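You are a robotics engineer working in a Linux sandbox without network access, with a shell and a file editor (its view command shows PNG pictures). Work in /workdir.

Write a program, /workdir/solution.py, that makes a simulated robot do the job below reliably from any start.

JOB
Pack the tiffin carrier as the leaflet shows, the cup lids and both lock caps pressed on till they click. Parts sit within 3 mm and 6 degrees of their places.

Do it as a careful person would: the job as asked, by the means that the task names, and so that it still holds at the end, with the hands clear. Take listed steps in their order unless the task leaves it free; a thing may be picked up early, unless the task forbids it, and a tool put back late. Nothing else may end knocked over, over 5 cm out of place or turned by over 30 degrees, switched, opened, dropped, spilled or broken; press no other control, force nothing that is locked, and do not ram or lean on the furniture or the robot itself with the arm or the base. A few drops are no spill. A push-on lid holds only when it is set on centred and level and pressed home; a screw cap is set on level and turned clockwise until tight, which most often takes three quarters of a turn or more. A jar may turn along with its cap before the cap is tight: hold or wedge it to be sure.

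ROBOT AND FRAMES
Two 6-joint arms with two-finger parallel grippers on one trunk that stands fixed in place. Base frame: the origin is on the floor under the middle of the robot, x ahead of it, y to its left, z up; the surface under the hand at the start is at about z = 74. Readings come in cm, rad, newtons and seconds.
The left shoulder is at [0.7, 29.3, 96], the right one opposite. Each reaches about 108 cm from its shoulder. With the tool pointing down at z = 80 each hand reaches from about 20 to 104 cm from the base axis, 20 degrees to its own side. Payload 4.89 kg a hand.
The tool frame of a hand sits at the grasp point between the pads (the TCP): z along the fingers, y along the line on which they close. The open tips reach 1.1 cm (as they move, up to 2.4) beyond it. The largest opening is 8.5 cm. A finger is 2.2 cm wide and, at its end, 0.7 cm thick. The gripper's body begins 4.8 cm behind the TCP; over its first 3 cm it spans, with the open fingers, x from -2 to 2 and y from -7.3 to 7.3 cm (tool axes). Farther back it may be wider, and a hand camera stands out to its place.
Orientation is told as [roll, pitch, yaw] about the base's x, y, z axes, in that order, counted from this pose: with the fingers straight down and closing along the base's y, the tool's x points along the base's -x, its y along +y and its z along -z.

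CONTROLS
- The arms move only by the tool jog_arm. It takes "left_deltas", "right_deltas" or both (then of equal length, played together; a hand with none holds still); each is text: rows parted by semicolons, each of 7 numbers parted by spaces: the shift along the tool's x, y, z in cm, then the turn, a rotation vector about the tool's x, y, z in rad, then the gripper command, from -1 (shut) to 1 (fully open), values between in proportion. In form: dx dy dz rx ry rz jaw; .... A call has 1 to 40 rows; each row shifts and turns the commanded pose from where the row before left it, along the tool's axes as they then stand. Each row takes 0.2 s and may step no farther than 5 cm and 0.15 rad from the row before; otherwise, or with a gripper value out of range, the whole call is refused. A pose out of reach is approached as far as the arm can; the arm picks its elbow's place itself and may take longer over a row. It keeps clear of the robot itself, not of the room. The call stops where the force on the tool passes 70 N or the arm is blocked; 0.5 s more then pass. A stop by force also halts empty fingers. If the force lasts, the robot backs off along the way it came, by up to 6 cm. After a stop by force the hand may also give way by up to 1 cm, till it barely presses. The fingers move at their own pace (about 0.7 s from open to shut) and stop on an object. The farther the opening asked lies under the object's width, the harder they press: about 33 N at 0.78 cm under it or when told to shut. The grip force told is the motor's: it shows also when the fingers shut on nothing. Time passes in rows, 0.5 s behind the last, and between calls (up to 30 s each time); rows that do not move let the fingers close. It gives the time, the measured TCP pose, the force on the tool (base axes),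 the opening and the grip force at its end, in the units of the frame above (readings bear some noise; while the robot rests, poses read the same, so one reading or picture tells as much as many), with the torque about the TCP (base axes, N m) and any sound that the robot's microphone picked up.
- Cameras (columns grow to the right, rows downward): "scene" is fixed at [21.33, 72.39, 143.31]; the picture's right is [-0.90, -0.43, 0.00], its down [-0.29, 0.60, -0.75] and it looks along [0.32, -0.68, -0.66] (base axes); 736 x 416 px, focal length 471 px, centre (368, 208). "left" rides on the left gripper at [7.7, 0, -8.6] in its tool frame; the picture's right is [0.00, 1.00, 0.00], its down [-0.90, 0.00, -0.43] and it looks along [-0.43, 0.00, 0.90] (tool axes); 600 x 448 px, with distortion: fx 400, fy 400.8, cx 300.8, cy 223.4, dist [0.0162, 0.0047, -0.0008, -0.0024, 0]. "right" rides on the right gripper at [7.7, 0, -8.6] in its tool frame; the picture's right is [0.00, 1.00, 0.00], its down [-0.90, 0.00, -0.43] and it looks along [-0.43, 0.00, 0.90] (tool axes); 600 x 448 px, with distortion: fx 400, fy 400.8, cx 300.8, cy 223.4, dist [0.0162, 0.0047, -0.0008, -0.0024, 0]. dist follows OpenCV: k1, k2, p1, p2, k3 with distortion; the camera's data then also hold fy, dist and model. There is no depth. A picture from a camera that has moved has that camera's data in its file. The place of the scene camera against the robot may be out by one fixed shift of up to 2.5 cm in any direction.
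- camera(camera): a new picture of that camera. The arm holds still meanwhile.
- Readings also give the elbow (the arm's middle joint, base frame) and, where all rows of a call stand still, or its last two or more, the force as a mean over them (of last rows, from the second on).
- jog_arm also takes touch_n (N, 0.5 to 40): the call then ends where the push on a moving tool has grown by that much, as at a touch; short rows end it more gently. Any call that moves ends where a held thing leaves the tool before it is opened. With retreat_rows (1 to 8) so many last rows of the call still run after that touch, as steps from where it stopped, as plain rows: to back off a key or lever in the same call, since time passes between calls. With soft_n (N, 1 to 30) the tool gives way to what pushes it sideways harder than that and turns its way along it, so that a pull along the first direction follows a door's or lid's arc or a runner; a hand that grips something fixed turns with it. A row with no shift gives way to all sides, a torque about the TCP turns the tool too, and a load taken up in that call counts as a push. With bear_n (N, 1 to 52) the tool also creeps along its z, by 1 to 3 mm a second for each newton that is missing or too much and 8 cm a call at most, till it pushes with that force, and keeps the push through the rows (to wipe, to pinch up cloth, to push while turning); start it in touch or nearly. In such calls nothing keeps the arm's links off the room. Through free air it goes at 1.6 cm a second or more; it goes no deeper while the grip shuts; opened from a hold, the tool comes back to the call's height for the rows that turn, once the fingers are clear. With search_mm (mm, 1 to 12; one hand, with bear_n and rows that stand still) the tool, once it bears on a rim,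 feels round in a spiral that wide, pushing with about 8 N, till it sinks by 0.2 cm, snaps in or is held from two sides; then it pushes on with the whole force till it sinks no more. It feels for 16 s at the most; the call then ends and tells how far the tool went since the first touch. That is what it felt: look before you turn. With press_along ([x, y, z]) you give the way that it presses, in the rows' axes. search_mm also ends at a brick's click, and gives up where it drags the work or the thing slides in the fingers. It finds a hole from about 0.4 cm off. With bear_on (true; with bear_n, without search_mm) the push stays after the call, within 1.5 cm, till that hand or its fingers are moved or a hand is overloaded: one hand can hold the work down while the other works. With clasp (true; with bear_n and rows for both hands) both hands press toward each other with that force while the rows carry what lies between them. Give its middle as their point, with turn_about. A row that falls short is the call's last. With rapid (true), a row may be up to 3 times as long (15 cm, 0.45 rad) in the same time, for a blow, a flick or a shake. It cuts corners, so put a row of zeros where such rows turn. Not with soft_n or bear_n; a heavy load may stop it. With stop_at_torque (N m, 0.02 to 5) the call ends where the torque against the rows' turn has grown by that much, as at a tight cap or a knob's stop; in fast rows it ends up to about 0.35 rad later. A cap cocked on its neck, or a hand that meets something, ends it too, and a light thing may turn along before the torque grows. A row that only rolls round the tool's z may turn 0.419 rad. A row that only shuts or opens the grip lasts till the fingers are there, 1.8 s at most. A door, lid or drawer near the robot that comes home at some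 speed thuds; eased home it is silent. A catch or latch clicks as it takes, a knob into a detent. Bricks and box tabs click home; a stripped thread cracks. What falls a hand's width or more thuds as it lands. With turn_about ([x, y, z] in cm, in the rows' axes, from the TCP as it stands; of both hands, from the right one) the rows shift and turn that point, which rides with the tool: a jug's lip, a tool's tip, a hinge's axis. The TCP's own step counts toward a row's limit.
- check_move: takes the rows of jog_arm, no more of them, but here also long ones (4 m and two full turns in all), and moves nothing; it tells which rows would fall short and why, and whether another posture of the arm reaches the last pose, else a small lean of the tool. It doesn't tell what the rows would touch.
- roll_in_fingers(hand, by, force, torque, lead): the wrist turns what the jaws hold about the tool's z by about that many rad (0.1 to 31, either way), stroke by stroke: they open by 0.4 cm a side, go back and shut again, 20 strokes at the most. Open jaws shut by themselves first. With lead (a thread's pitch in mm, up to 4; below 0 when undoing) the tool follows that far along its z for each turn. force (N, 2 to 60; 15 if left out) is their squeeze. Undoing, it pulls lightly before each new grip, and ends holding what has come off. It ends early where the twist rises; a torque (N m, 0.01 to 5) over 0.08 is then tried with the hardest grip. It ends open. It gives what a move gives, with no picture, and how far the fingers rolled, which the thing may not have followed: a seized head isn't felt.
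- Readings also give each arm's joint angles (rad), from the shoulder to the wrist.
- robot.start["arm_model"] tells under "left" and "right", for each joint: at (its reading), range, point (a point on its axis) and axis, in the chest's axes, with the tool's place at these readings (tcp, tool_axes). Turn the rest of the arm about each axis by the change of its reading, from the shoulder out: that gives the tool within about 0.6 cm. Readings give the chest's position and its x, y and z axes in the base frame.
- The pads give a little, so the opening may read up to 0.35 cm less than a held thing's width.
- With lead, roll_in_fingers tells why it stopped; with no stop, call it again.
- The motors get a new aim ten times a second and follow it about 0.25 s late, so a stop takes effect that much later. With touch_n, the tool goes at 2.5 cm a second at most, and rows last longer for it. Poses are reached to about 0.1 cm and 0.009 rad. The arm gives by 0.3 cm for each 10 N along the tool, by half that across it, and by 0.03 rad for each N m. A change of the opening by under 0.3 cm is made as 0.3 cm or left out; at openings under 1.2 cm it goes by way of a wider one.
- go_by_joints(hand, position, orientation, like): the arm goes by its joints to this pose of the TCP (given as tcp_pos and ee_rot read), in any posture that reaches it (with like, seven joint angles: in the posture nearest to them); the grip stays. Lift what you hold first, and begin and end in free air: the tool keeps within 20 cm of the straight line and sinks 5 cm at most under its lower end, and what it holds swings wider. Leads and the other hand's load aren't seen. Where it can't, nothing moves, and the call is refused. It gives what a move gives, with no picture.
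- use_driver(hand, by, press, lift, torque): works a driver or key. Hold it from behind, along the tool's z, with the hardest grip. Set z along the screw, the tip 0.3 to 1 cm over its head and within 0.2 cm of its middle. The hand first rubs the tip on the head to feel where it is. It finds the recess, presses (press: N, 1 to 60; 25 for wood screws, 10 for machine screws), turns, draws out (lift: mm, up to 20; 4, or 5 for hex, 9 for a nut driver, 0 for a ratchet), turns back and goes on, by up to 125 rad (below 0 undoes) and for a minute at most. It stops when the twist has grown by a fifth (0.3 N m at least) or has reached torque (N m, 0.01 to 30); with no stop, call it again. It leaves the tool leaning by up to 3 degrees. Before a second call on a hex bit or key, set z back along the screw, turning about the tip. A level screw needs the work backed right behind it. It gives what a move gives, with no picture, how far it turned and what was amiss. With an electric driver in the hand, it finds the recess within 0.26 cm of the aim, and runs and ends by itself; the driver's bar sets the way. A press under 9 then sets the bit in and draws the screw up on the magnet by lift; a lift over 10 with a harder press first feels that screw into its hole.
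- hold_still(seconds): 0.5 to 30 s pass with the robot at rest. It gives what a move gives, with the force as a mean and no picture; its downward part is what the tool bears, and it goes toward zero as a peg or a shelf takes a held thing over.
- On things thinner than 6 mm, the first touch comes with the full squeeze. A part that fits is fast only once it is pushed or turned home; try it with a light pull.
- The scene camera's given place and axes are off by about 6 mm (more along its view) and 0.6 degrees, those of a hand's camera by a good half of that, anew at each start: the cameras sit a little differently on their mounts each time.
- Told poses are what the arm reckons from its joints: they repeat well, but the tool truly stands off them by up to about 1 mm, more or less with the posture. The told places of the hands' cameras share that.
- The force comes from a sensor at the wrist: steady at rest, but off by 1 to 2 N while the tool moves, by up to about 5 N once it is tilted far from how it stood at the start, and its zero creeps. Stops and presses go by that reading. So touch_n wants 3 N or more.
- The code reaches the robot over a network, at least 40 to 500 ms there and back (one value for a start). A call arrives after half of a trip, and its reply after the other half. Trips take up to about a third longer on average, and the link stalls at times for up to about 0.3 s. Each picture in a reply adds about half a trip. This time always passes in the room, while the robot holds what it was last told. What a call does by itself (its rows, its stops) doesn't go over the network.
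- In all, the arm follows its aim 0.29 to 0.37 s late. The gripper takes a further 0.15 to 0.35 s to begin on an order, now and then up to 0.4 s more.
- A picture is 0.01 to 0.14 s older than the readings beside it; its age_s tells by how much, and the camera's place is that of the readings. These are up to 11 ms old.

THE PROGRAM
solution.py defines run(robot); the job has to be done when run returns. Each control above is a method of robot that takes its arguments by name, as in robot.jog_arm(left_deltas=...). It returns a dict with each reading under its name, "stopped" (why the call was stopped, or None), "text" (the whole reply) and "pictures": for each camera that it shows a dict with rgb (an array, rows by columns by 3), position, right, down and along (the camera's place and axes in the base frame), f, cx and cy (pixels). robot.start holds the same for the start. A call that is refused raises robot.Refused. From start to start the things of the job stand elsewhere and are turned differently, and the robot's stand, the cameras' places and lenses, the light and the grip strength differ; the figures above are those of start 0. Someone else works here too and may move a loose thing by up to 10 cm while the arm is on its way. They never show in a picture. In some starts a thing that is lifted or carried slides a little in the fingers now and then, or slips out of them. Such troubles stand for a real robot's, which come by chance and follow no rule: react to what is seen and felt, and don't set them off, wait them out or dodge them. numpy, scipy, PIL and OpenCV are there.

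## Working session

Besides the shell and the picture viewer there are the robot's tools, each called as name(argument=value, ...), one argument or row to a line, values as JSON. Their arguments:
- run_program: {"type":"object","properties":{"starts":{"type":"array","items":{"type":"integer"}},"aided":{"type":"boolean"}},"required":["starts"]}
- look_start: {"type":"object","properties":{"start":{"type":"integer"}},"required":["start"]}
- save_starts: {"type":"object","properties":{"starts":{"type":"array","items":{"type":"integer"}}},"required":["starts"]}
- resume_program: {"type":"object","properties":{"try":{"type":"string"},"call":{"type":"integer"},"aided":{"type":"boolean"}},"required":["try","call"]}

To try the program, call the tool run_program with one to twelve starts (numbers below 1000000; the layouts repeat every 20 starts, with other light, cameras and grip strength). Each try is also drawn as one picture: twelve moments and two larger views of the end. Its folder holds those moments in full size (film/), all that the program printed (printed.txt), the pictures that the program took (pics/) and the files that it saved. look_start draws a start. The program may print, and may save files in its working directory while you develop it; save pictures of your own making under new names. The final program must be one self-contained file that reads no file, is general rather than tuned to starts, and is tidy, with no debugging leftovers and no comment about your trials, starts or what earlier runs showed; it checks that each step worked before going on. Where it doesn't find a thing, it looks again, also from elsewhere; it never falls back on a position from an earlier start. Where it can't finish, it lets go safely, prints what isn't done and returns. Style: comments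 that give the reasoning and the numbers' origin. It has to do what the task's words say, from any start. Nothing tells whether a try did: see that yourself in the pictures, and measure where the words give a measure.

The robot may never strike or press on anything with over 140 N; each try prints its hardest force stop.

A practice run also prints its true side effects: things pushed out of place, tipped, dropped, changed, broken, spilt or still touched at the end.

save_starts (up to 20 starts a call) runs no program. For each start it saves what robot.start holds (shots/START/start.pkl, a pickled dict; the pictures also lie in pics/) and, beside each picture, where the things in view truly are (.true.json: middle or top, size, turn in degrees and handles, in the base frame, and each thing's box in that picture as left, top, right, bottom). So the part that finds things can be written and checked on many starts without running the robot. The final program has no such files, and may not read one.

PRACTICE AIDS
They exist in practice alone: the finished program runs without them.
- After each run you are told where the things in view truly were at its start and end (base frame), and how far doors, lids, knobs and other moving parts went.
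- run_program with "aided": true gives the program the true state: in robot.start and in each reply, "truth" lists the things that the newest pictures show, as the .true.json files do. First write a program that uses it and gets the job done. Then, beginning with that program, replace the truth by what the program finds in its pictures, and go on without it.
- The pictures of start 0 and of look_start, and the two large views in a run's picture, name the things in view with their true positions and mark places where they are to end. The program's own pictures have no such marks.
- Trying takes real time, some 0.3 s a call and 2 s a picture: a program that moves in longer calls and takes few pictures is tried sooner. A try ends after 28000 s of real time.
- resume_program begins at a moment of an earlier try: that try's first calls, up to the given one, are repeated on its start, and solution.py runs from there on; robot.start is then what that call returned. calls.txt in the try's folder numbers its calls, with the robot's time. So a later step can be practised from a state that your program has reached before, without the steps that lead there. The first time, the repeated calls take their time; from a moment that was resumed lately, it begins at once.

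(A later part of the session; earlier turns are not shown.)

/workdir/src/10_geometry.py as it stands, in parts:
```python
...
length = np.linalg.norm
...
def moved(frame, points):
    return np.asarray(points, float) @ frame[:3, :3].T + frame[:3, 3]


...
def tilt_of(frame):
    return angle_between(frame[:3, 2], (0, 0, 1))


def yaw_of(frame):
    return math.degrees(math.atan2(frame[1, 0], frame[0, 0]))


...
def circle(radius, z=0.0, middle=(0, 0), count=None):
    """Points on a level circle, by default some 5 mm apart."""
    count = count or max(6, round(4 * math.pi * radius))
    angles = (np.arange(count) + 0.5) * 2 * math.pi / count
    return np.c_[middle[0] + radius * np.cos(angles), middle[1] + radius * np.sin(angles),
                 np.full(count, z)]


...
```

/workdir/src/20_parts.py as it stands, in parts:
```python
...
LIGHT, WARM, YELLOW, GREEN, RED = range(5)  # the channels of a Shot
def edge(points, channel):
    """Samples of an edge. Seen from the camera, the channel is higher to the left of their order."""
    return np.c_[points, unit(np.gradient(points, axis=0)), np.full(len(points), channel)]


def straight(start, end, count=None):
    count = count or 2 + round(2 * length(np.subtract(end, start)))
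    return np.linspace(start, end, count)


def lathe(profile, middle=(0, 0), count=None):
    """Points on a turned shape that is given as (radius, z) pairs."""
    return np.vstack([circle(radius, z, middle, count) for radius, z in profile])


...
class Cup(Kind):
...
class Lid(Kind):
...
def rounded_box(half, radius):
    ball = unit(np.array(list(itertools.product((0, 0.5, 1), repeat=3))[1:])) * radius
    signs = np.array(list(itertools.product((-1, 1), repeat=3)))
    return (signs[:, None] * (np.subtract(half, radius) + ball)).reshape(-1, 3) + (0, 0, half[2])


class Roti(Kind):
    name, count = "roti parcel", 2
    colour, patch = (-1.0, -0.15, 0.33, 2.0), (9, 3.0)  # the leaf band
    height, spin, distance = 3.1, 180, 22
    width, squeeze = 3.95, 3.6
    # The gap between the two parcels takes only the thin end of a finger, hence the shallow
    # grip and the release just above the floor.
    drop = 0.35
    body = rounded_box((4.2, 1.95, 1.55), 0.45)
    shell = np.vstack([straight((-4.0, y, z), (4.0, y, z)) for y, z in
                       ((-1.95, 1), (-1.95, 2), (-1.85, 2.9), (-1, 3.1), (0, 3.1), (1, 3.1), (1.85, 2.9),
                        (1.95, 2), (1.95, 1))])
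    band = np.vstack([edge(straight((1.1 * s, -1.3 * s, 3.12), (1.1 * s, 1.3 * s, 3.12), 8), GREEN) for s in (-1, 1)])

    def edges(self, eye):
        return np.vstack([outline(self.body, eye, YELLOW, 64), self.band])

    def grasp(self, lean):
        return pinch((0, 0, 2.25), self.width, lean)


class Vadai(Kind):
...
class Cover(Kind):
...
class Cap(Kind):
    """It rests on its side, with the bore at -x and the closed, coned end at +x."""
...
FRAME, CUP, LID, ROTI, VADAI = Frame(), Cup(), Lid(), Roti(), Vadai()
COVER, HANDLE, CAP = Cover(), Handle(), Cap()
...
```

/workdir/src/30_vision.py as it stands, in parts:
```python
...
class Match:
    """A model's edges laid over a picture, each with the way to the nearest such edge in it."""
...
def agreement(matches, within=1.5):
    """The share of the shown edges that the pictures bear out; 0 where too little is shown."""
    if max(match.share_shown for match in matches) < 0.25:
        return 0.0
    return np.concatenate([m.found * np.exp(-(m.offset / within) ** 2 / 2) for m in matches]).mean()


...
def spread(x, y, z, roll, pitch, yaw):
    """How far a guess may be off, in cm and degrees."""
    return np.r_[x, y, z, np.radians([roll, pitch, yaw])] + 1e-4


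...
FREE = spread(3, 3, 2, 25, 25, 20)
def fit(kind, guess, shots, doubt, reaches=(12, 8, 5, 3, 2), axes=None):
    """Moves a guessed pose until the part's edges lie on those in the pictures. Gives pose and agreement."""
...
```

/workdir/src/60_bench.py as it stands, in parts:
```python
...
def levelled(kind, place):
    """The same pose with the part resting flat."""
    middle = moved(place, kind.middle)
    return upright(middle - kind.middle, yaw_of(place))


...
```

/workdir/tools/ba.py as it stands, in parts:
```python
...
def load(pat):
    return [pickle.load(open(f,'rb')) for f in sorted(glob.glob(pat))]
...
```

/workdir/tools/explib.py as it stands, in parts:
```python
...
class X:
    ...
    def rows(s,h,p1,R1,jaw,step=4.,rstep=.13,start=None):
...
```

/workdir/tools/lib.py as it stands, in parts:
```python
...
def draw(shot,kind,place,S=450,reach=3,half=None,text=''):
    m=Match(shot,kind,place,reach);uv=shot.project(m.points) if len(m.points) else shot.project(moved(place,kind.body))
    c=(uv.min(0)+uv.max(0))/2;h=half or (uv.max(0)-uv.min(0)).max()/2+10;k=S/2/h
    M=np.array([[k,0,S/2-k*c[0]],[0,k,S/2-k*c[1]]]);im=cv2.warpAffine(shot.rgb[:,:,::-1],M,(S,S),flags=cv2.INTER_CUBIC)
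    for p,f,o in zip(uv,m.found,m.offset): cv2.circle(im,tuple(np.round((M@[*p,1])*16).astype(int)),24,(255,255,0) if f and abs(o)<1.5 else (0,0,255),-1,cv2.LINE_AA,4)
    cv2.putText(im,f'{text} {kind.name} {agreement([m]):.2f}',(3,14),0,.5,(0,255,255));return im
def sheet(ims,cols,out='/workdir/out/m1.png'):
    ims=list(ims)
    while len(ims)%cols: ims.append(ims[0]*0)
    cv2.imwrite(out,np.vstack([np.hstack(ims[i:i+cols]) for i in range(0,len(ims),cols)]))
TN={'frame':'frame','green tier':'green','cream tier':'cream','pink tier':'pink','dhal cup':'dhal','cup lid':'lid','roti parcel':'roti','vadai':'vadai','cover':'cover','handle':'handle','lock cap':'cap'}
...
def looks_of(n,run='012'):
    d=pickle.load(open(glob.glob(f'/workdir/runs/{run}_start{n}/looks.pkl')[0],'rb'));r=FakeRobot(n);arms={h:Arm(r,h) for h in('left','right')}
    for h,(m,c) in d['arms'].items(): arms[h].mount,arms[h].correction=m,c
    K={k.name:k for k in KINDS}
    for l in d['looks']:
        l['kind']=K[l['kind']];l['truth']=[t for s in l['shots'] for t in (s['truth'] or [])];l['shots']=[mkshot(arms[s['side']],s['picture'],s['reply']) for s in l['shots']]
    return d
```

```bash
cd /workdir; cat > tools/t3.py <<'EOF'
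exec(open('/workdir/tools/lib.py').read())
for n in (0,2,3,5,8,13):
    d=looks_of(n);print('start',n,'board',d['board'][:3,3],round(yaw_of(d['board']),1))
    T=[t for l in d['looks'] for t in l['truth']]
    for l in d['looks']:
        k=l['kind'];P=l['pose']
        if P is None: print('  lost',k.name);continue
        m=moved(P,k.middle);c=[t for t in T if TN[k.name] in t['name'] and not(k is LID and 'lid' not in t['name'])]
        if not c: print('  no truth',k.name);continue
        t=min(c[::-1],key=lambda t:length(np.array(t['centre'][:2])-m[:2]))
        dy=(yaw_of(P)-t['yaw']+45)%90-45
        print(f"  {k.name:11s} {l['shots'][0].arm.side[0]} err {m-t['centre']} tilt {tilt_of(P):.1f}/{t['tilt']} dyaw {dy if k.spin>=180 else 0:.1f} sc {agreement([Match(s,k,P,3) for s in l['shots'][:2]]):.2f}")
EOF
python tools/t3.py | awk 'NR<=60'
```

```text
start 0 board [66.36 -9.55 74.  ] -0.0
  roti parcel l err [0.03 0.03 0.15] tilt 9.6/0 dyaw -0.4 sc 0.84
  green tier  l err [-0.06  0.05 -0.11] tilt 9.2/9 dyaw 0.4 sc 0.95
  cup lid     l err [-0.07  0.03  0.02] tilt 0.0/0 dyaw 0.0 sc 0.88
  dhal cup    l err [-0.08  0.02 -0.05] tilt 0.0/0 dyaw 0.0 sc 0.93
  lost dhal cup
  cup lid     l err [-0.03  0.05  0.07] tilt 3.1/0 dyaw 0.0 sc 0.92
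  cream tier  l err [-0.05  0.08 -0.09] tilt 0.0/0 dyaw -0.2 sc 0.96
  roti parcel l err [-0.09  0.05  0.05] tilt 0.0/0 dyaw -0.5 sc 0.75
  frame       r err [-0.12 -0.09 -8.71] tilt 0.0/0 dyaw -0.2 sc 0.92
  handle      r err [-0.12 -0.1   0.13] tilt 0.0/0 dyaw -0.1 sc 0.93
  vadai       r err [-0.12 -0.06  0.09] tilt 0.0/0 dyaw 0.0 sc 0.91
  vadai       r err [-0.06 -0.08  0.06] tilt 9.0/0 dyaw 0.0 sc 0.90
  pink tier   r err [-0.1  -0.08 -0.04] tilt 0.0/0 dyaw -0.2 sc 0.92
  vadai       r err [-0.14 -0.03  0.16] tilt 0.0/0 dyaw 0.0 sc 0.92
  vadai       r err [-0.14 -0.09  0.1 ] tilt 28.4/27 dyaw 0.0 sc 0.92
  no truth lock cap
  cover       r err [-0.13 -0.04  0.18] tilt 0.0/0 dyaw 0.0 sc 0.96
  no truth lock cap
start 2 board [81.47 -9.58 74.  ] 0.1
  cup lid     l err [-0.04  0.01 -0.1 ] tilt 0.0/0 dyaw 0.0 sc 0.94
  green tier  l err [-0.06 -0.02 -0.07] tilt 8.7/9 dyaw -0.5 sc 0.94
  dhal cup    l err [-0.06  0.01 -0.06] tilt 0.0/0 dyaw 0.0 sc 0.96
  cup lid     l err [-0.05  0.01  0.01] tilt 0.0/0 dyaw 0.0 sc 0.93
  dhal cup    l err [-0.05  0.05 -0.06] tilt 0.0/0 dyaw 0.0 sc 0.96
  roti parcel l err [-0.07  0.01  0.06] tilt 0.0/0 dyaw -0.1 sc 0.72
  cream tier  l err [-0.06 -0.   -0.08] tilt 0.0/0 dyaw -0.0 sc 0.96
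  roti parcel l err [-0.1   0.03  0.08] tilt 11.6/0 dyaw 0.6 sc 0.78
  frame       r err [-0.04 -0.09 -8.63] tilt 0.0/0 dyaw 0.5 sc 0.92
  handle      r err [-0.02 -0.08  0.16] tilt 0.0/0 dyaw 0.3 sc 0.88
  no truth lock cap
  vadai       r err [-0.02 -0.09  0.21] tilt 0.0/0 dyaw 0.0 sc 0.91
  vadai       r err [-0.02 -0.08  0.15] tilt 0.0/0 dyaw 0.0 sc 0.94
  pink tier   r err [-0.02 -0.09  0.06] tilt 0.0/0 dyaw 0.2 sc 0.91
  no truth lock cap
  cover       r err [-0.01 -0.08  0.26] tilt 0.0/0 dyaw 0.0 sc 0.92
  vadai       r err [-0.   -0.05  0.1 ] tilt 0.0/0 dyaw 0.0 sc 0.94
  vadai       r err [ 0.01 -0.08  0.16] tilt 0.0/0 dyaw 0.0 sc 0.91
start 3 board [76.68 -9.61 74.  ] 0.2
  dhal cup    l err [-0.06 -0.03 -0.09] tilt 0.0/0 dyaw 0.0 sc 0.92
  cup lid     l err [-0.01 -0.01  0.02] tilt 0.0/0 dyaw 0.0 sc 0.92
  green tier  l err [-0.03  0.   -0.16] tilt 0.0/0 dyaw -0.2 sc 0.97
  dhal cup    l err [-0.01  0.01 -0.08] tilt 0.0/0 dyaw 0.0 sc 0.97
  cup lid     l err [0.   0.   0.03] tilt 0.0/0 dyaw 0.0 sc 0.94
  roti parcel l err [ 0.01 -0.01 -0.01] tilt 0.0/0 dyaw -0.4 sc 0.80
  cream tier  l err [-0.02  0.02 -0.16] tilt 0.0/0 dyaw -0.2 sc 0.97
  roti parcel l err [-0.04  0.04  0.02] tilt 10.4/0 dyaw 0.4 sc 0.80
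  handle      r err [ 0.19 -0.06  0.24] tilt 0.0/0 dyaw 0.0 sc 0.95
  frame       r err [ 0.18 -0.07 -8.62] tilt 0.0/0 dyaw -0.5 sc 0.90
  vadai       r err [ 0.16 -0.09  0.12] tilt 0.0/0 dyaw 0.0 sc 0.93
  pink tier   r err [ 0.16 -0.1   0.08] tilt 0.0/0 dyaw 0.4 sc 0.89
  vadai       r err [ 0.15 -0.12  0.12] tilt 0.0/0 dyaw 0.0 sc 0.94
  vadai       r err [ 0.15 -0.1   0.11] tilt 0.0/0 dyaw 0.0 sc 0.94
  cover       r err [ 0.18 -0.07  0.31] tilt 0.0/0 dyaw 0.0 sc 0.95
  lock cap    r err [-4.29  1.78 -0.01] tilt 0.0/90 dyaw 0.0 sc 0.75
  vadai       r err [ 0.14 -0.1   0.09] tilt 0.0/0 dyaw 0.0 sc 0.94
  lock cap    r err [-0.01  0.11  0.08] tilt 0.0/90 dyaw 0.0 sc 0.69
start 5 board [66.95  3.48 74.  ] 1.4
  green tier  l err [-0.    0.06 -0.09] tilt 0.0/0 dyaw -0.1 sc 0.88
  cup lid     l err [ 0.    0.06 -0.02] tilt 0.0/0 dyaw 0.0 sc 0.86
```

```bash
cd /workdir; cat > tools/t4.py <<'EOF'
exec(open('/workdir/tools/lib.py').read())
L=[]
for n in (0,2,3,5,8,13):
    d=looks_of(n);T=[t for l in d['looks'] for t in l['truth']]
    for l in d['looks']:
        if l['kind'] is ROTI:
            m=moved(l['pose'],ROTI.middle);t=min([t for t in T if 'roti' in t['name']],key=lambda t:length(np.array(t['centre'][:2])-m[:2]));L.append((n,l,t))
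ims=[]
for n,l,t in L[:8]:
    P=fit(ROTI,levelled(ROTI,l['pose']),l['shots'],spread(1,1,1,0,0,10),(5,3,2))[0] if t['tilt']<2 else l['pose']
    print(n,t['size'],t['tilt'],t['foot_top_z'],P[:3,3])
    ims+=[draw(s,ROTI,P,S=370,text=str(n)) for s in l['shots']]
sheet(ims,4)
EOF
python tools/t4.py
```

```text
0 [8.4, 4.0, 3.2] 0 [74.0, 77.2] [58.09 43.84 74.13]
0 [8.4, 4.0, 3.2] 0 [75.0, 78.2] [57.42  7.35 75.1 ]
2 [8.4, 4.0, 3.2] 0 [75.0, 78.2] [75.63  9.01 75.11]
2 [8.4, 4.0, 3.2] 0 [75.0, 78.2] [66.68  5.96 75.12]
3 [8.4, 4.0, 3.2] 0 [75.0, 78.2] [60.01 10.79 75.04]
3 [8.4, 4.0, 3.2] 0 [75.0, 78.2] [69.77  7.42 75.04]
5 [8.4, 4.0, 3.2] 0 [75.0, 78.2] [60.82 23.14 75.13]
5 [8.4, 4.0, 3.2] 18 [74.0, 78.7] [49.44 11.28 75.01]
```

View /workdir/out/m1.png

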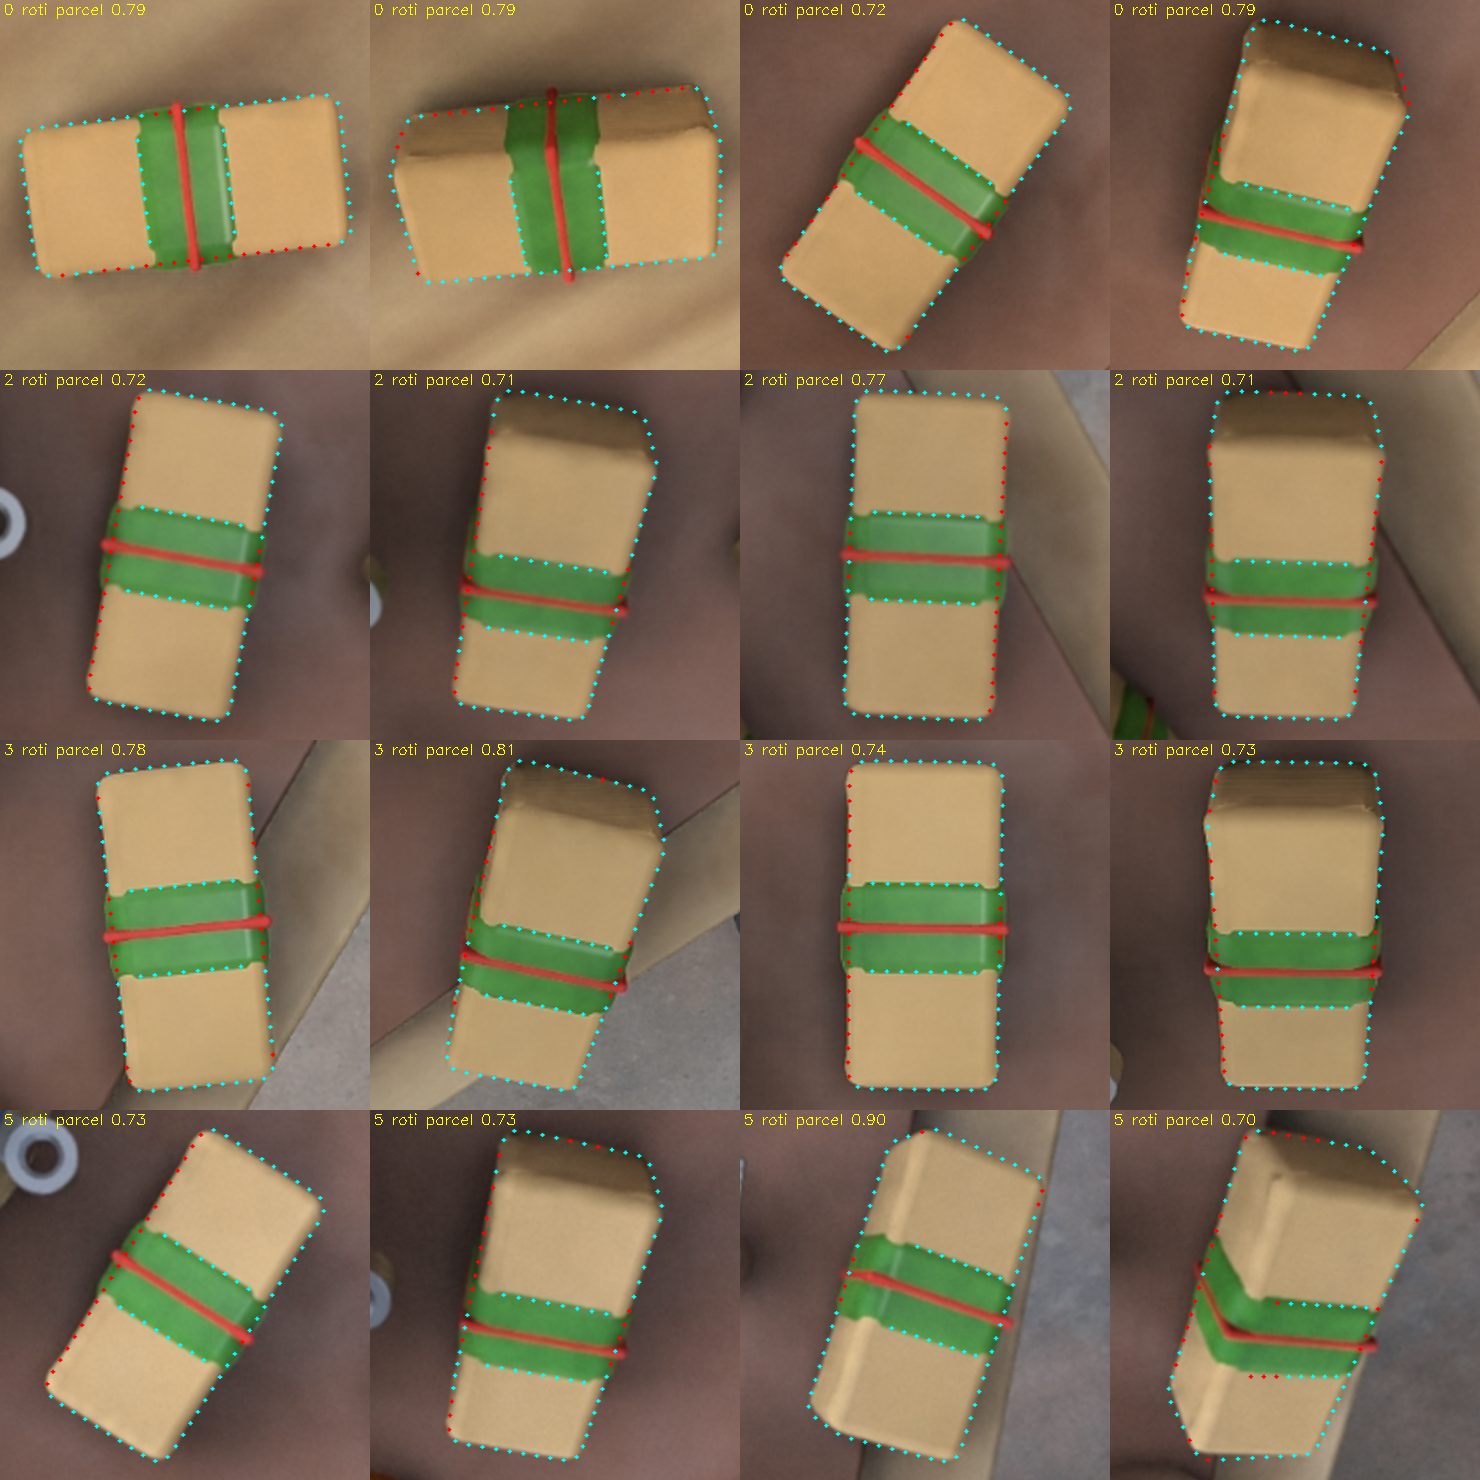

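```bash
cd /workdir; cat > tools/t4.py <<'EOF'
exec(open('/workdir/tools/lib.py').read())
from scipy.optimize import minimize
L=[]
for n in (0,2,3,5,8,13):
    d=looks_of(n);T=[t for l in d['looks'] for t in l['truth']]
    for l in d['looks']:
        if l['kind'] is ROTI:
            m=moved(l['pose'],ROTI.middle);t=min([t for t in T if 'roti' in t['name']],key=lambda t:length(np.array(t['centre'][:2])-m[:2]));L.append((n,l,t))
def setup(p):
    Roti.body=rounded_box(p[:3],p[3])+(0,0,p[6]);Roti.band=np.vstack([edge(straight((p[4]*s,-1.3*s,p[5]),(p[4]*s,1.3*s,p[5]),8),GREEN) for s in(-1,1)])
def cost(p):
    setup(p);return -np.mean([fit(ROTI,levelled(ROTI,l['pose']),l['shots'],spread(1,1,1,0,0,10),(5,3))[1] for n,l,t in L if t['tilt']<2])
p=np.array([4.2,2.0,1.55,.4,1.1,3.12,0]);best=cost(p);print(best)
for st in (.06,.03,.03,.015):
    for i in range(6):
        for s in (st,-st):
            while True:
                q=p.copy();q[i]+=s;c=cost(q)
                if c<best-1e-4: p,best=q,c
                else: break
    print(np.round(p,3).tolist(),best)
setup(p)
for n,l,t in L:
    P,s=fit(ROTI,l['pose'],l['shots'],FREE,(14,8,5,3,2));F,sf=fit(ROTI,levelled(ROTI,P),l['shots'],spread(1,1,1,0,0,10),(5,3,2))
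    print(n,t['tilt'],round(tilt_of(P),1),f'{s:.2f} flat {sf:.2f}',moved(P,ROTI.middle)-t['centre'],F[2,3])
EOF
python tools/t4.py
```

```text
-0.8775614425114255
[4.2, 2.0, 1.61, 0.46, 1.1, 3.12, 0.0] -0.8954224119851609
[4.2, 2.03, 1.61, 0.49, 1.1, 3.12, 0.0] -0.9172675967131834
[4.2, 2.03, 1.61, 0.49, 1.1, 3.12, 0.0] -0.9172675967131834
[4.2, 2.03, 1.625, 0.505, 1.1, 3.135, 0.0] -0.9191346420728375
0 0 5.5 0.91 flat 0.92 [ 0.03  0.02 -0.03] 73.90123140319015
0 0 1.0 0.93 flat 0.91 [-0.03  0.08 -0.05] 75.00430152830147
2 0 0.6 0.92 flat 0.92 [-0.02  0.01 -0.03] 75.02370449322085
2 0 0.5 0.91 flat 0.91 [-0.04 -0.01 -0.04] 75.0106269219588
3 0 0.6 0.91 flat 0.90 [ 0.02  0.   -0.11] 74.93398111096785
3 0 0.3 0.92 flat 0.92 [ 0.03  0.02 -0.09] 74.96322753797644
5 0 0.3 0.93 flat 0.92 [-0.03  0.05 -0.02] 75.03519404203655
5 18 18.2 0.94 flat 0.49 [0.05 0.08 0.01] 75.00770787628545
8 0 0.8 0.94 flat 0.94 [ 0.03  0.03 -0.09] 74.95287915961646
8 0 0.9 0.92 flat 0.91 [ 0.05  0.   -0.01] 75.0358590099235
13 18 15.4 0.91 flat 0.65 [ 0.09  0.04 -0.03] 74.52605730474313
13 0 0.5 0.92 flat 0.92 [ 0.01  0.07 -0.02] 75.02713072797711
```

```bash
cd /workdir; python - <<'EOF'
import re
p='src/20_parts.py';s=open(p).read()
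s=s.replace("height, spin, distance = 3.1, 180, 22","height, spin, distance = 3.2, 180, 22")
s=s.replace("rounded_box((4.2, 1.95, 1.55), 0.45)","rounded_box((4.2, 2.03, 1.61), 0.5)")
s=s.replace("""((-1.95, 1), (-1.95, 2), (-1.85, 2.9), (-1, 3.1), (0, 3.1), (1, 3.1), (1.85, 2.9),
                        (1.95, 2), (1.95, 1))])""","""((-2, 1), (-2, 2), (-1.9, 3), (-1, 3.2), (0, 3.2), (1, 3.2), (1.9, 3), (2, 2), (2, 1))])""")
open(p,'w').write(s)
EOF
python tools/t3.py | awk 'NR>57' | grep -v "tilt 0.0/0" ; cat tools/t_map.py
```

```text
start 5 board [66.95  3.48 74.  ] 1.4
  roti parcel l err [-0.01  0.08  0.17] tilt 23.8/18 dyaw -0.5 sc 0.78
  no truth lock cap
  no truth lock cap
start 8 board [76.69 -9.6  74.  ] 0.1
  cup lid     l err [ 0.04 -0.   -0.  ] tilt 15.3/12 dyaw 0.0 sc 0.91
  cup lid     l err [0.08 0.01 0.05] tilt 4.5/0 dyaw 0.0 sc 0.94
  vadai       r err [0.14 0.06 0.16] tilt 18.4/19 dyaw 0.0 sc 0.93
  vadai       r err [0.11 0.11 0.1 ] tilt 24.1/24 dyaw 0.0 sc 0.94
  no truth lock cap
  no truth lock cap
start 13 board [76.43  5.59 74.  ] 0.1
  cup lid     l err [-0.05  0.11  0.  ] tilt 12.7/11 dyaw 0.0 sc 0.93
  roti parcel l err [0.16 0.03 0.32] tilt 0.0/18 dyaw 0.4 sc 0.51
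  vadai       l err [-0.   -0.01  0.06] tilt 42.9/42 dyaw 0.0 sc 0.95
  lock cap    r err [-0.01 -0.03  0.08] tilt 0.0/90 dyaw 0.0 sc 0.91
  lock cap    r err [-0.05 -0.07  0.05] tilt 0.0/90 dyaw 0.0 sc 0.91
exec(open('/workdir/tools/lib.py').read())
tr=pickle.load(open('/workdir/out/truth_survey.pkl','rb'))
for n in [int(a) for a in sys.argv[1:]] or sorted(tr):
    arms,shots=survey_of(n);t0=time.time();b=Bench(FakeRobot(n));b.map_out(shots,(*TIERS, FRAME, COVER, LID, CUP, ROTI, VADAI, HANDLE, CAP));o=[]
    for p in b.parts:
        T=[t for t in tr[n] if TN[p.kind.name] in t['name']];d=[np.hypot(*(p.pose[:2,3]-t['centre'][:2])) for t in T]
        if not d or min(d)>1.5: o.append(f'{p.kind.name}@{p.middle}')
        elif p.kind.spin==180 and abs((yaw_of(p.pose)-T[int(np.argmin(d))]['yaw']+90)%180-90)>4: o.append(p.kind.name+' YAW')
    print(n,len(b.parts),'missing',[k.name for k in KINDS if len(b.loose(k))<k.count],o,b.leaflet[0].pose[:2,3],round(yaw_of(b.leaflet[0].pose)),f'{time.time()-t0:.1f}s')
```

```bash
cd /workdir; cat runs/012_start0/calls.txt | cut -c1-110 | sed -n '1,12p;60,75p'; python - <<'EOF'
import pickle,json,glob
t=pickle.load(open('/workdir/out/truth_survey.pkl','rb'));print(type(t),list(t)[:20]);k=list(t)[0];print(t[k] if not isinstance(t[k],(list,dict)) else list(t[k])[:3])
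f=glob.glob('/workdir/shots/3/pics/*scene*.true.json')[0];d=json.load(open(f));print(f,type(d));print((d if isinstance(d,list) else d.get('things',d))[:3])
EOF
```

```text
1 2.9 s jog_arm
2 5.0 s jog_arm
3 5.1 s camera
4 8.1 s jog_arm
5 8.2 s camera
6 11.2 s jog_arm
7 11.4 s camera
8 14.0 s jog_arm
9 14.1 s camera
10 17.1 s jog_arm
11 17.2 s camera
12 20.2 s jog_arm
60 130.9 s camera
61 135.6 s jog_arm
62 135.7 s camera
63 138.6 s jog_arm
64 138.7 s camera
65 141.6 s jog_arm
66 141.8 s camera
67 144.7 s jog_arm
68 144.8 s camera
69 147.7 s jog_arm
70 147.8 s camera
71 150.7 s jog_arm
72 150.8 s camera
73 153.8 s jog_arm
74 153.9 s camera
75 156.8 s jog_arm
<class 'dict'> [1, 2, 3, 4, 11, 13, 16, 17, 19, 5, 8, 9]
[{'name': 'tiffin frame', 'centre': [69.5, -4.5, 84.4], 'size': [17.6, 14.4, 18.9], 'yaw': -90.0, 'tilt': 0, 'foot_top_z': [75.0, 93.9]}, {'name': 'green tiffin tier', 'centre': [80.8, 37.7, 77.6], 'size': [17.8, 13.8, 5.2], 'yaw': -51.0, 'tilt': 0, 'foot_top_z': [75.0, 80.2]}, {'name': 'cream tiffin tier', 'centre': [72.2, 15.2, 77.6], 'size': [17.8, 13.8, 5.2], 'yaw': 96.0, 'tilt': 0, 'foot_top_z': [75.0, 80.2]}]
/workdir/shots/3/pics/000_scene.true.json <class 'dict'>
[{'name': 'tiffin frame', 'centre': [82.7, -12.4, 84.4], 'size': [17.6, 14.4, 18.9], 'yaw': -10.0, 'tilt': 0, 'foot_top_z': [75.0, 93.9], 'box': [387, 173, 422, 244]}, {'name': 'green tiffin tier', 'centre': [83.5, 26.0, 77.6], 'size': [17.8, 13.8, 5.2], 'yaw': 0.0, 'tilt': 0, 'foot_top_z': [75.0, 80.2], 'box': [301, 114, 351, 155]}, {'name': 'cream tiffin tier', 'centre': [83.5, 9.0, 77.6], 'size': [17.8, 13.8, 5.2], 'yaw': 0.0, 'tilt': 0, 'foot_top_z': [75.0, 80.2], 'box': [327, 146, 379, 190]}]
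```

```bash
cd /workdir; grep -rhi "left the\|slip" runs/*/printed.txt | cut -c1-260 | sort | uniq | head -5; grep -rh -i "heard\|snap" runs/*/printed.txt | cut -c1-220 | head -6; grep -rhi "touch" runs/*/printed.txt | cut -c1-200 | head -4; sed -n 1,72p tools/explib.py | grep -n "bear\|def " ; grep -n "bear_n" tools/e*.py | cut -c1-260
```

```text
STOP stopped in row 2 (left hand): the held thing left the tool; the commanded pose is now the measured one
bear20 t 194.4 [66.26, -9.57, 82.7] [-0.003, -0.002, 0.002] F [-4.4, 2.3, 20.0] M [0.22, 0.05, 0.03] w 2.0 1.2 | None ['heard: snap']
bear20 t 246.1 [72.92, -9.53, 82.72] [-0.003, -0.007, 0.003] F [-0.1, 1.0, 20.2] M [0.08, 0.05, 0.03] w 1.95 0.6 | None ['heard: snap']
bear30 [69.58, -17.46, 96.99] F [-5.8, -7.4, 27.8] w 0.0 23.2  snap
4:def rpy2R(r): return Rot.from_euler('xyz',r).as_matrix()@R0
5:def R2rpy(R): return Rot.from_matrix(R@R0).as_euler('xyz')
6:def ori(yaw=0,pitch=0,roll=0): return rpy2R(np.radians([roll,pitch,yaw]))
9:    def __init__(s,robot):
11:    def pose(s,h): return np.array(s.last[h+'_tcp_pos'],float), rpy2R(s.last[h+'_ee_rot'])
12:    def rows(s,h,p1,R1,jaw,step=4.,rstep=.13,start=None):
21:    def jog(s,h,rows,**k):
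27:    def move(s,h,p,R=None,jaw=None,step=4.,rstep=.13,**k):
34:    def grip(s,h,jaw):
36:    def pic(s,c,name=None):
43:    def view(s,h,target,dist,yaw=0,pitch=0,name=None):
46:def pose(R=np.eye(3),p=(0,0,0)):
48:def twist(x): return pose(Rot.from_rotvec(x[3:6]).as_matrix(),x[:3])
49:def rz(d): return Rot.from_euler('z',d,degrees=True).as_matrix()
50:def ry(d): return Rot.from_euler('y',d,degrees=True).as_matrix()
51:def rx(d): return Rot.from_euler('x',d,degrees=True).as_matrix()
52:def up(T,d): T=T.copy();T[2,3]+=d;return T
53:def jw(w): return w/8.53*2-1
54:def go(x,h,T,**k): return x.move(h,T[:3,3],T[:3,:3],**k)
55:def rep(x,h,tag=''):
57:def tru(x,name,near=None):
61:def here(x,h): p,R=x.pose(h);return pose(R,p)
62:def via(x,h,T,z=101,**k):
66:def fine(x,h,T):
71:def down(x,h,d,n=4,step=.4,**k):
tools/e6.py:29:            x.jog(h,[[0]*6+[x.jaw[h]]]*6,bear_n=f);rep(x,h,f'bear{f}')
tools/e8.py:22:        x.jog(h,[[0]*6+[x.jaw[h]]]*5,bear_n=f,press_along=[-.2,0,.98]);rep(x,h,f'bear{f}')
```

```bash
cd /workdir; cat > tools/t5.py <<'EOF'
exec(open('/workdir/tools/lib.py').read())
import collections
R=collections.defaultdict(list)
for n in (0,2,3,5,8,13):
    d=looks_of(n);T=[t for l in d['looks'] for t in l['truth']];rows=[]
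    for l in d['looks']:
        k=l['kind'];P=l['pose']
        if P is None: continue
        P,s=fit(k,levelled(k,P),l['shots'][:2],spread(1,1,1,0,0,10),(5,3,2))
        if s<.75 or k is CAP: continue
        z=P[2,3];z-=round(z)
        rows.append((l['shots'][0].arm.side,k.name.replace('green ','').replace('cream ','').replace('pink ',''),z,s))
    for side in('left','right'):
        zs=[z for a,k,z,s in rows if a==side and k=='tier'];b=np.mean(zs)
        for a,k,z,s in rows:
            if a==side and abs(z-b)<.35: R[k].append((z-b,s))
        print(n,side,round(b,2),end='; ')
print()
for k,v in R.items(): v=np.array(v);print(k,len(v),v.mean(0),v.std(0))
EOF
python tools/t5.py
```

```text
0 left -0.09; 0 right -0.04; 2 left -0.08; 2 right 0.06; 3 left -0.16; 3 right 0.08; 5 left -0.08; 5 right 0.17; 8 left -0.12; 8 right 0.09; 13 left -0.06; 13 right -0.03; 
roti parcel 10 [0.11 0.92] [0.04 0.01]
cup lid 10 [0.12 0.9 ] [0.06 0.03]
dhal cup 10 [0.03 0.95] [0.03 0.03]
tier 16 [0.   0.93] [0.01 0.03]
frame 6 [0.01 0.93] [0.02 0.01]
handle 6 [0.06 0.91] [0.04 0.03]
vadai 21 [0.08 0.91] [0.08 0.03]
cover 6 [0.14 0.94] [0.03 0.02]
```

```bash
cd /workdir; cat > tools/t6.py <<'EOF'
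exec(open('/workdir/tools/lib.py').read())
bias={0:(-.09,-.04),2:(-.08,.06),3:(-.16,.08),5:(-.08,.17),8:(-.12,.09),13:(-.06,-.03)}
L={}
for n in bias:
    d=looks_of(n)
    for l in d['looks']:
        k=l['kind'];P=l['pose']
        if P is None: continue
        P,s=fit(k,levelled(k,P),l['shots'][:2],spread(1,1,1,0,0,10),(5,3,2))
        if s>.8 and abs(P[2,3]-round(P[2,3]))<.35:
            P[2,3]=round(P[2,3])+bias[n][l['shots'][0].arm.side=='right'];L.setdefault(k,[]).append((P,l['shots'][:2]))
def tune(k,setup,p):
    def cost(p):
        setup(p);o=[]
        for P,S in L[k][:10]:
            Q=fit(k,P,S,spread(1,1,0,0,0,10),(4,2))[0];o.append(agreement([Match(s,k,Q,3) for s in S],.8))
        return -np.mean(o)
    p=np.array(p,float);best=c0=cost(p)
    for st in (.08,.04,.04,.02,.02,.01):
        for i in range(len(p)):
            for s in (st,-st):
                while True:
                    q=p.copy();q[i]+=s;c=cost(q)
                    if c<best-5e-4: p,best=q,c
                    else: break
    print(k.name,np.round(p,2).tolist(),round(c0,3),round(best,3))
def s(p): Lid.body=lathe([(p[0],p[1]),(p[0],p[2]),(p[3],p[4])],count=72)
tune(LID,s,[2.9,0,1.45,2.7,1.55])
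def s(p): Cover.body=lathe([(p[0],p[1]),(p[0],p[2])],count=72)
tune(COVER,s,[6.91,.75,1.02])
def s(p): Vadai.body=lathe([(p[0]+p[1]*math.cos(a),p[2]+p[3]*math.sin(a)) for a in np.linspace(-1.5,1.5,15)],count=40)
tune(VADAI,s,[1.15,.93,1.1,1.1])
def s(p): Roti.body=rounded_box(p[:3],p[3]);Roti.band=np.vstack([edge(straight((p[4]*s,-1.3*s,p[5]),(p[4]*s,1.3*s,p[5]),8),GREEN) for s in(-1,1)])
tune(ROTI,s,[4.2,2.03,1.61,.5,1.1,3.13])
def s(p): Cup.edges=lambda self,eye: np.vstack([edge(circle(p[0],p[1],count=48),WARM),edge(circle(p[2],p[3],count=24),LIGHT)])
tune(CUP,s,[2.35,3,2.53,3])
def s(p): Cap.body=moved(Cap.lying,lathe([(p[0],p[1]),(p[0],p[2]),(p[3],p[4])],count=32))
tune(CAP,s,[.835,0,1.74,.47,2.08])
EOF
time python tools/t6.py
```

```text
cup lid [2.93, 0.21, 1.47, 2.7, 1.7] -0.659 -0.822
cover [6.94, 0.7, 1.01] -0.798 -0.925
vadai [1.15, 0.93, 1.17, 1.1] -0.701 -0.755
roti parcel [4.23, 2.04, 1.7, 0.61, 1.1, 3.23] -0.677 -0.802
dhal cup [2.35, 3.02, 2.51, 3.09] -0.837 -0.884
lock cap [0.82, -0.02, 1.77, 0.45, 2.08] -0.709 -0.792
real	0m27.808s
user	0m25.803s
sys	0m2.059s
```

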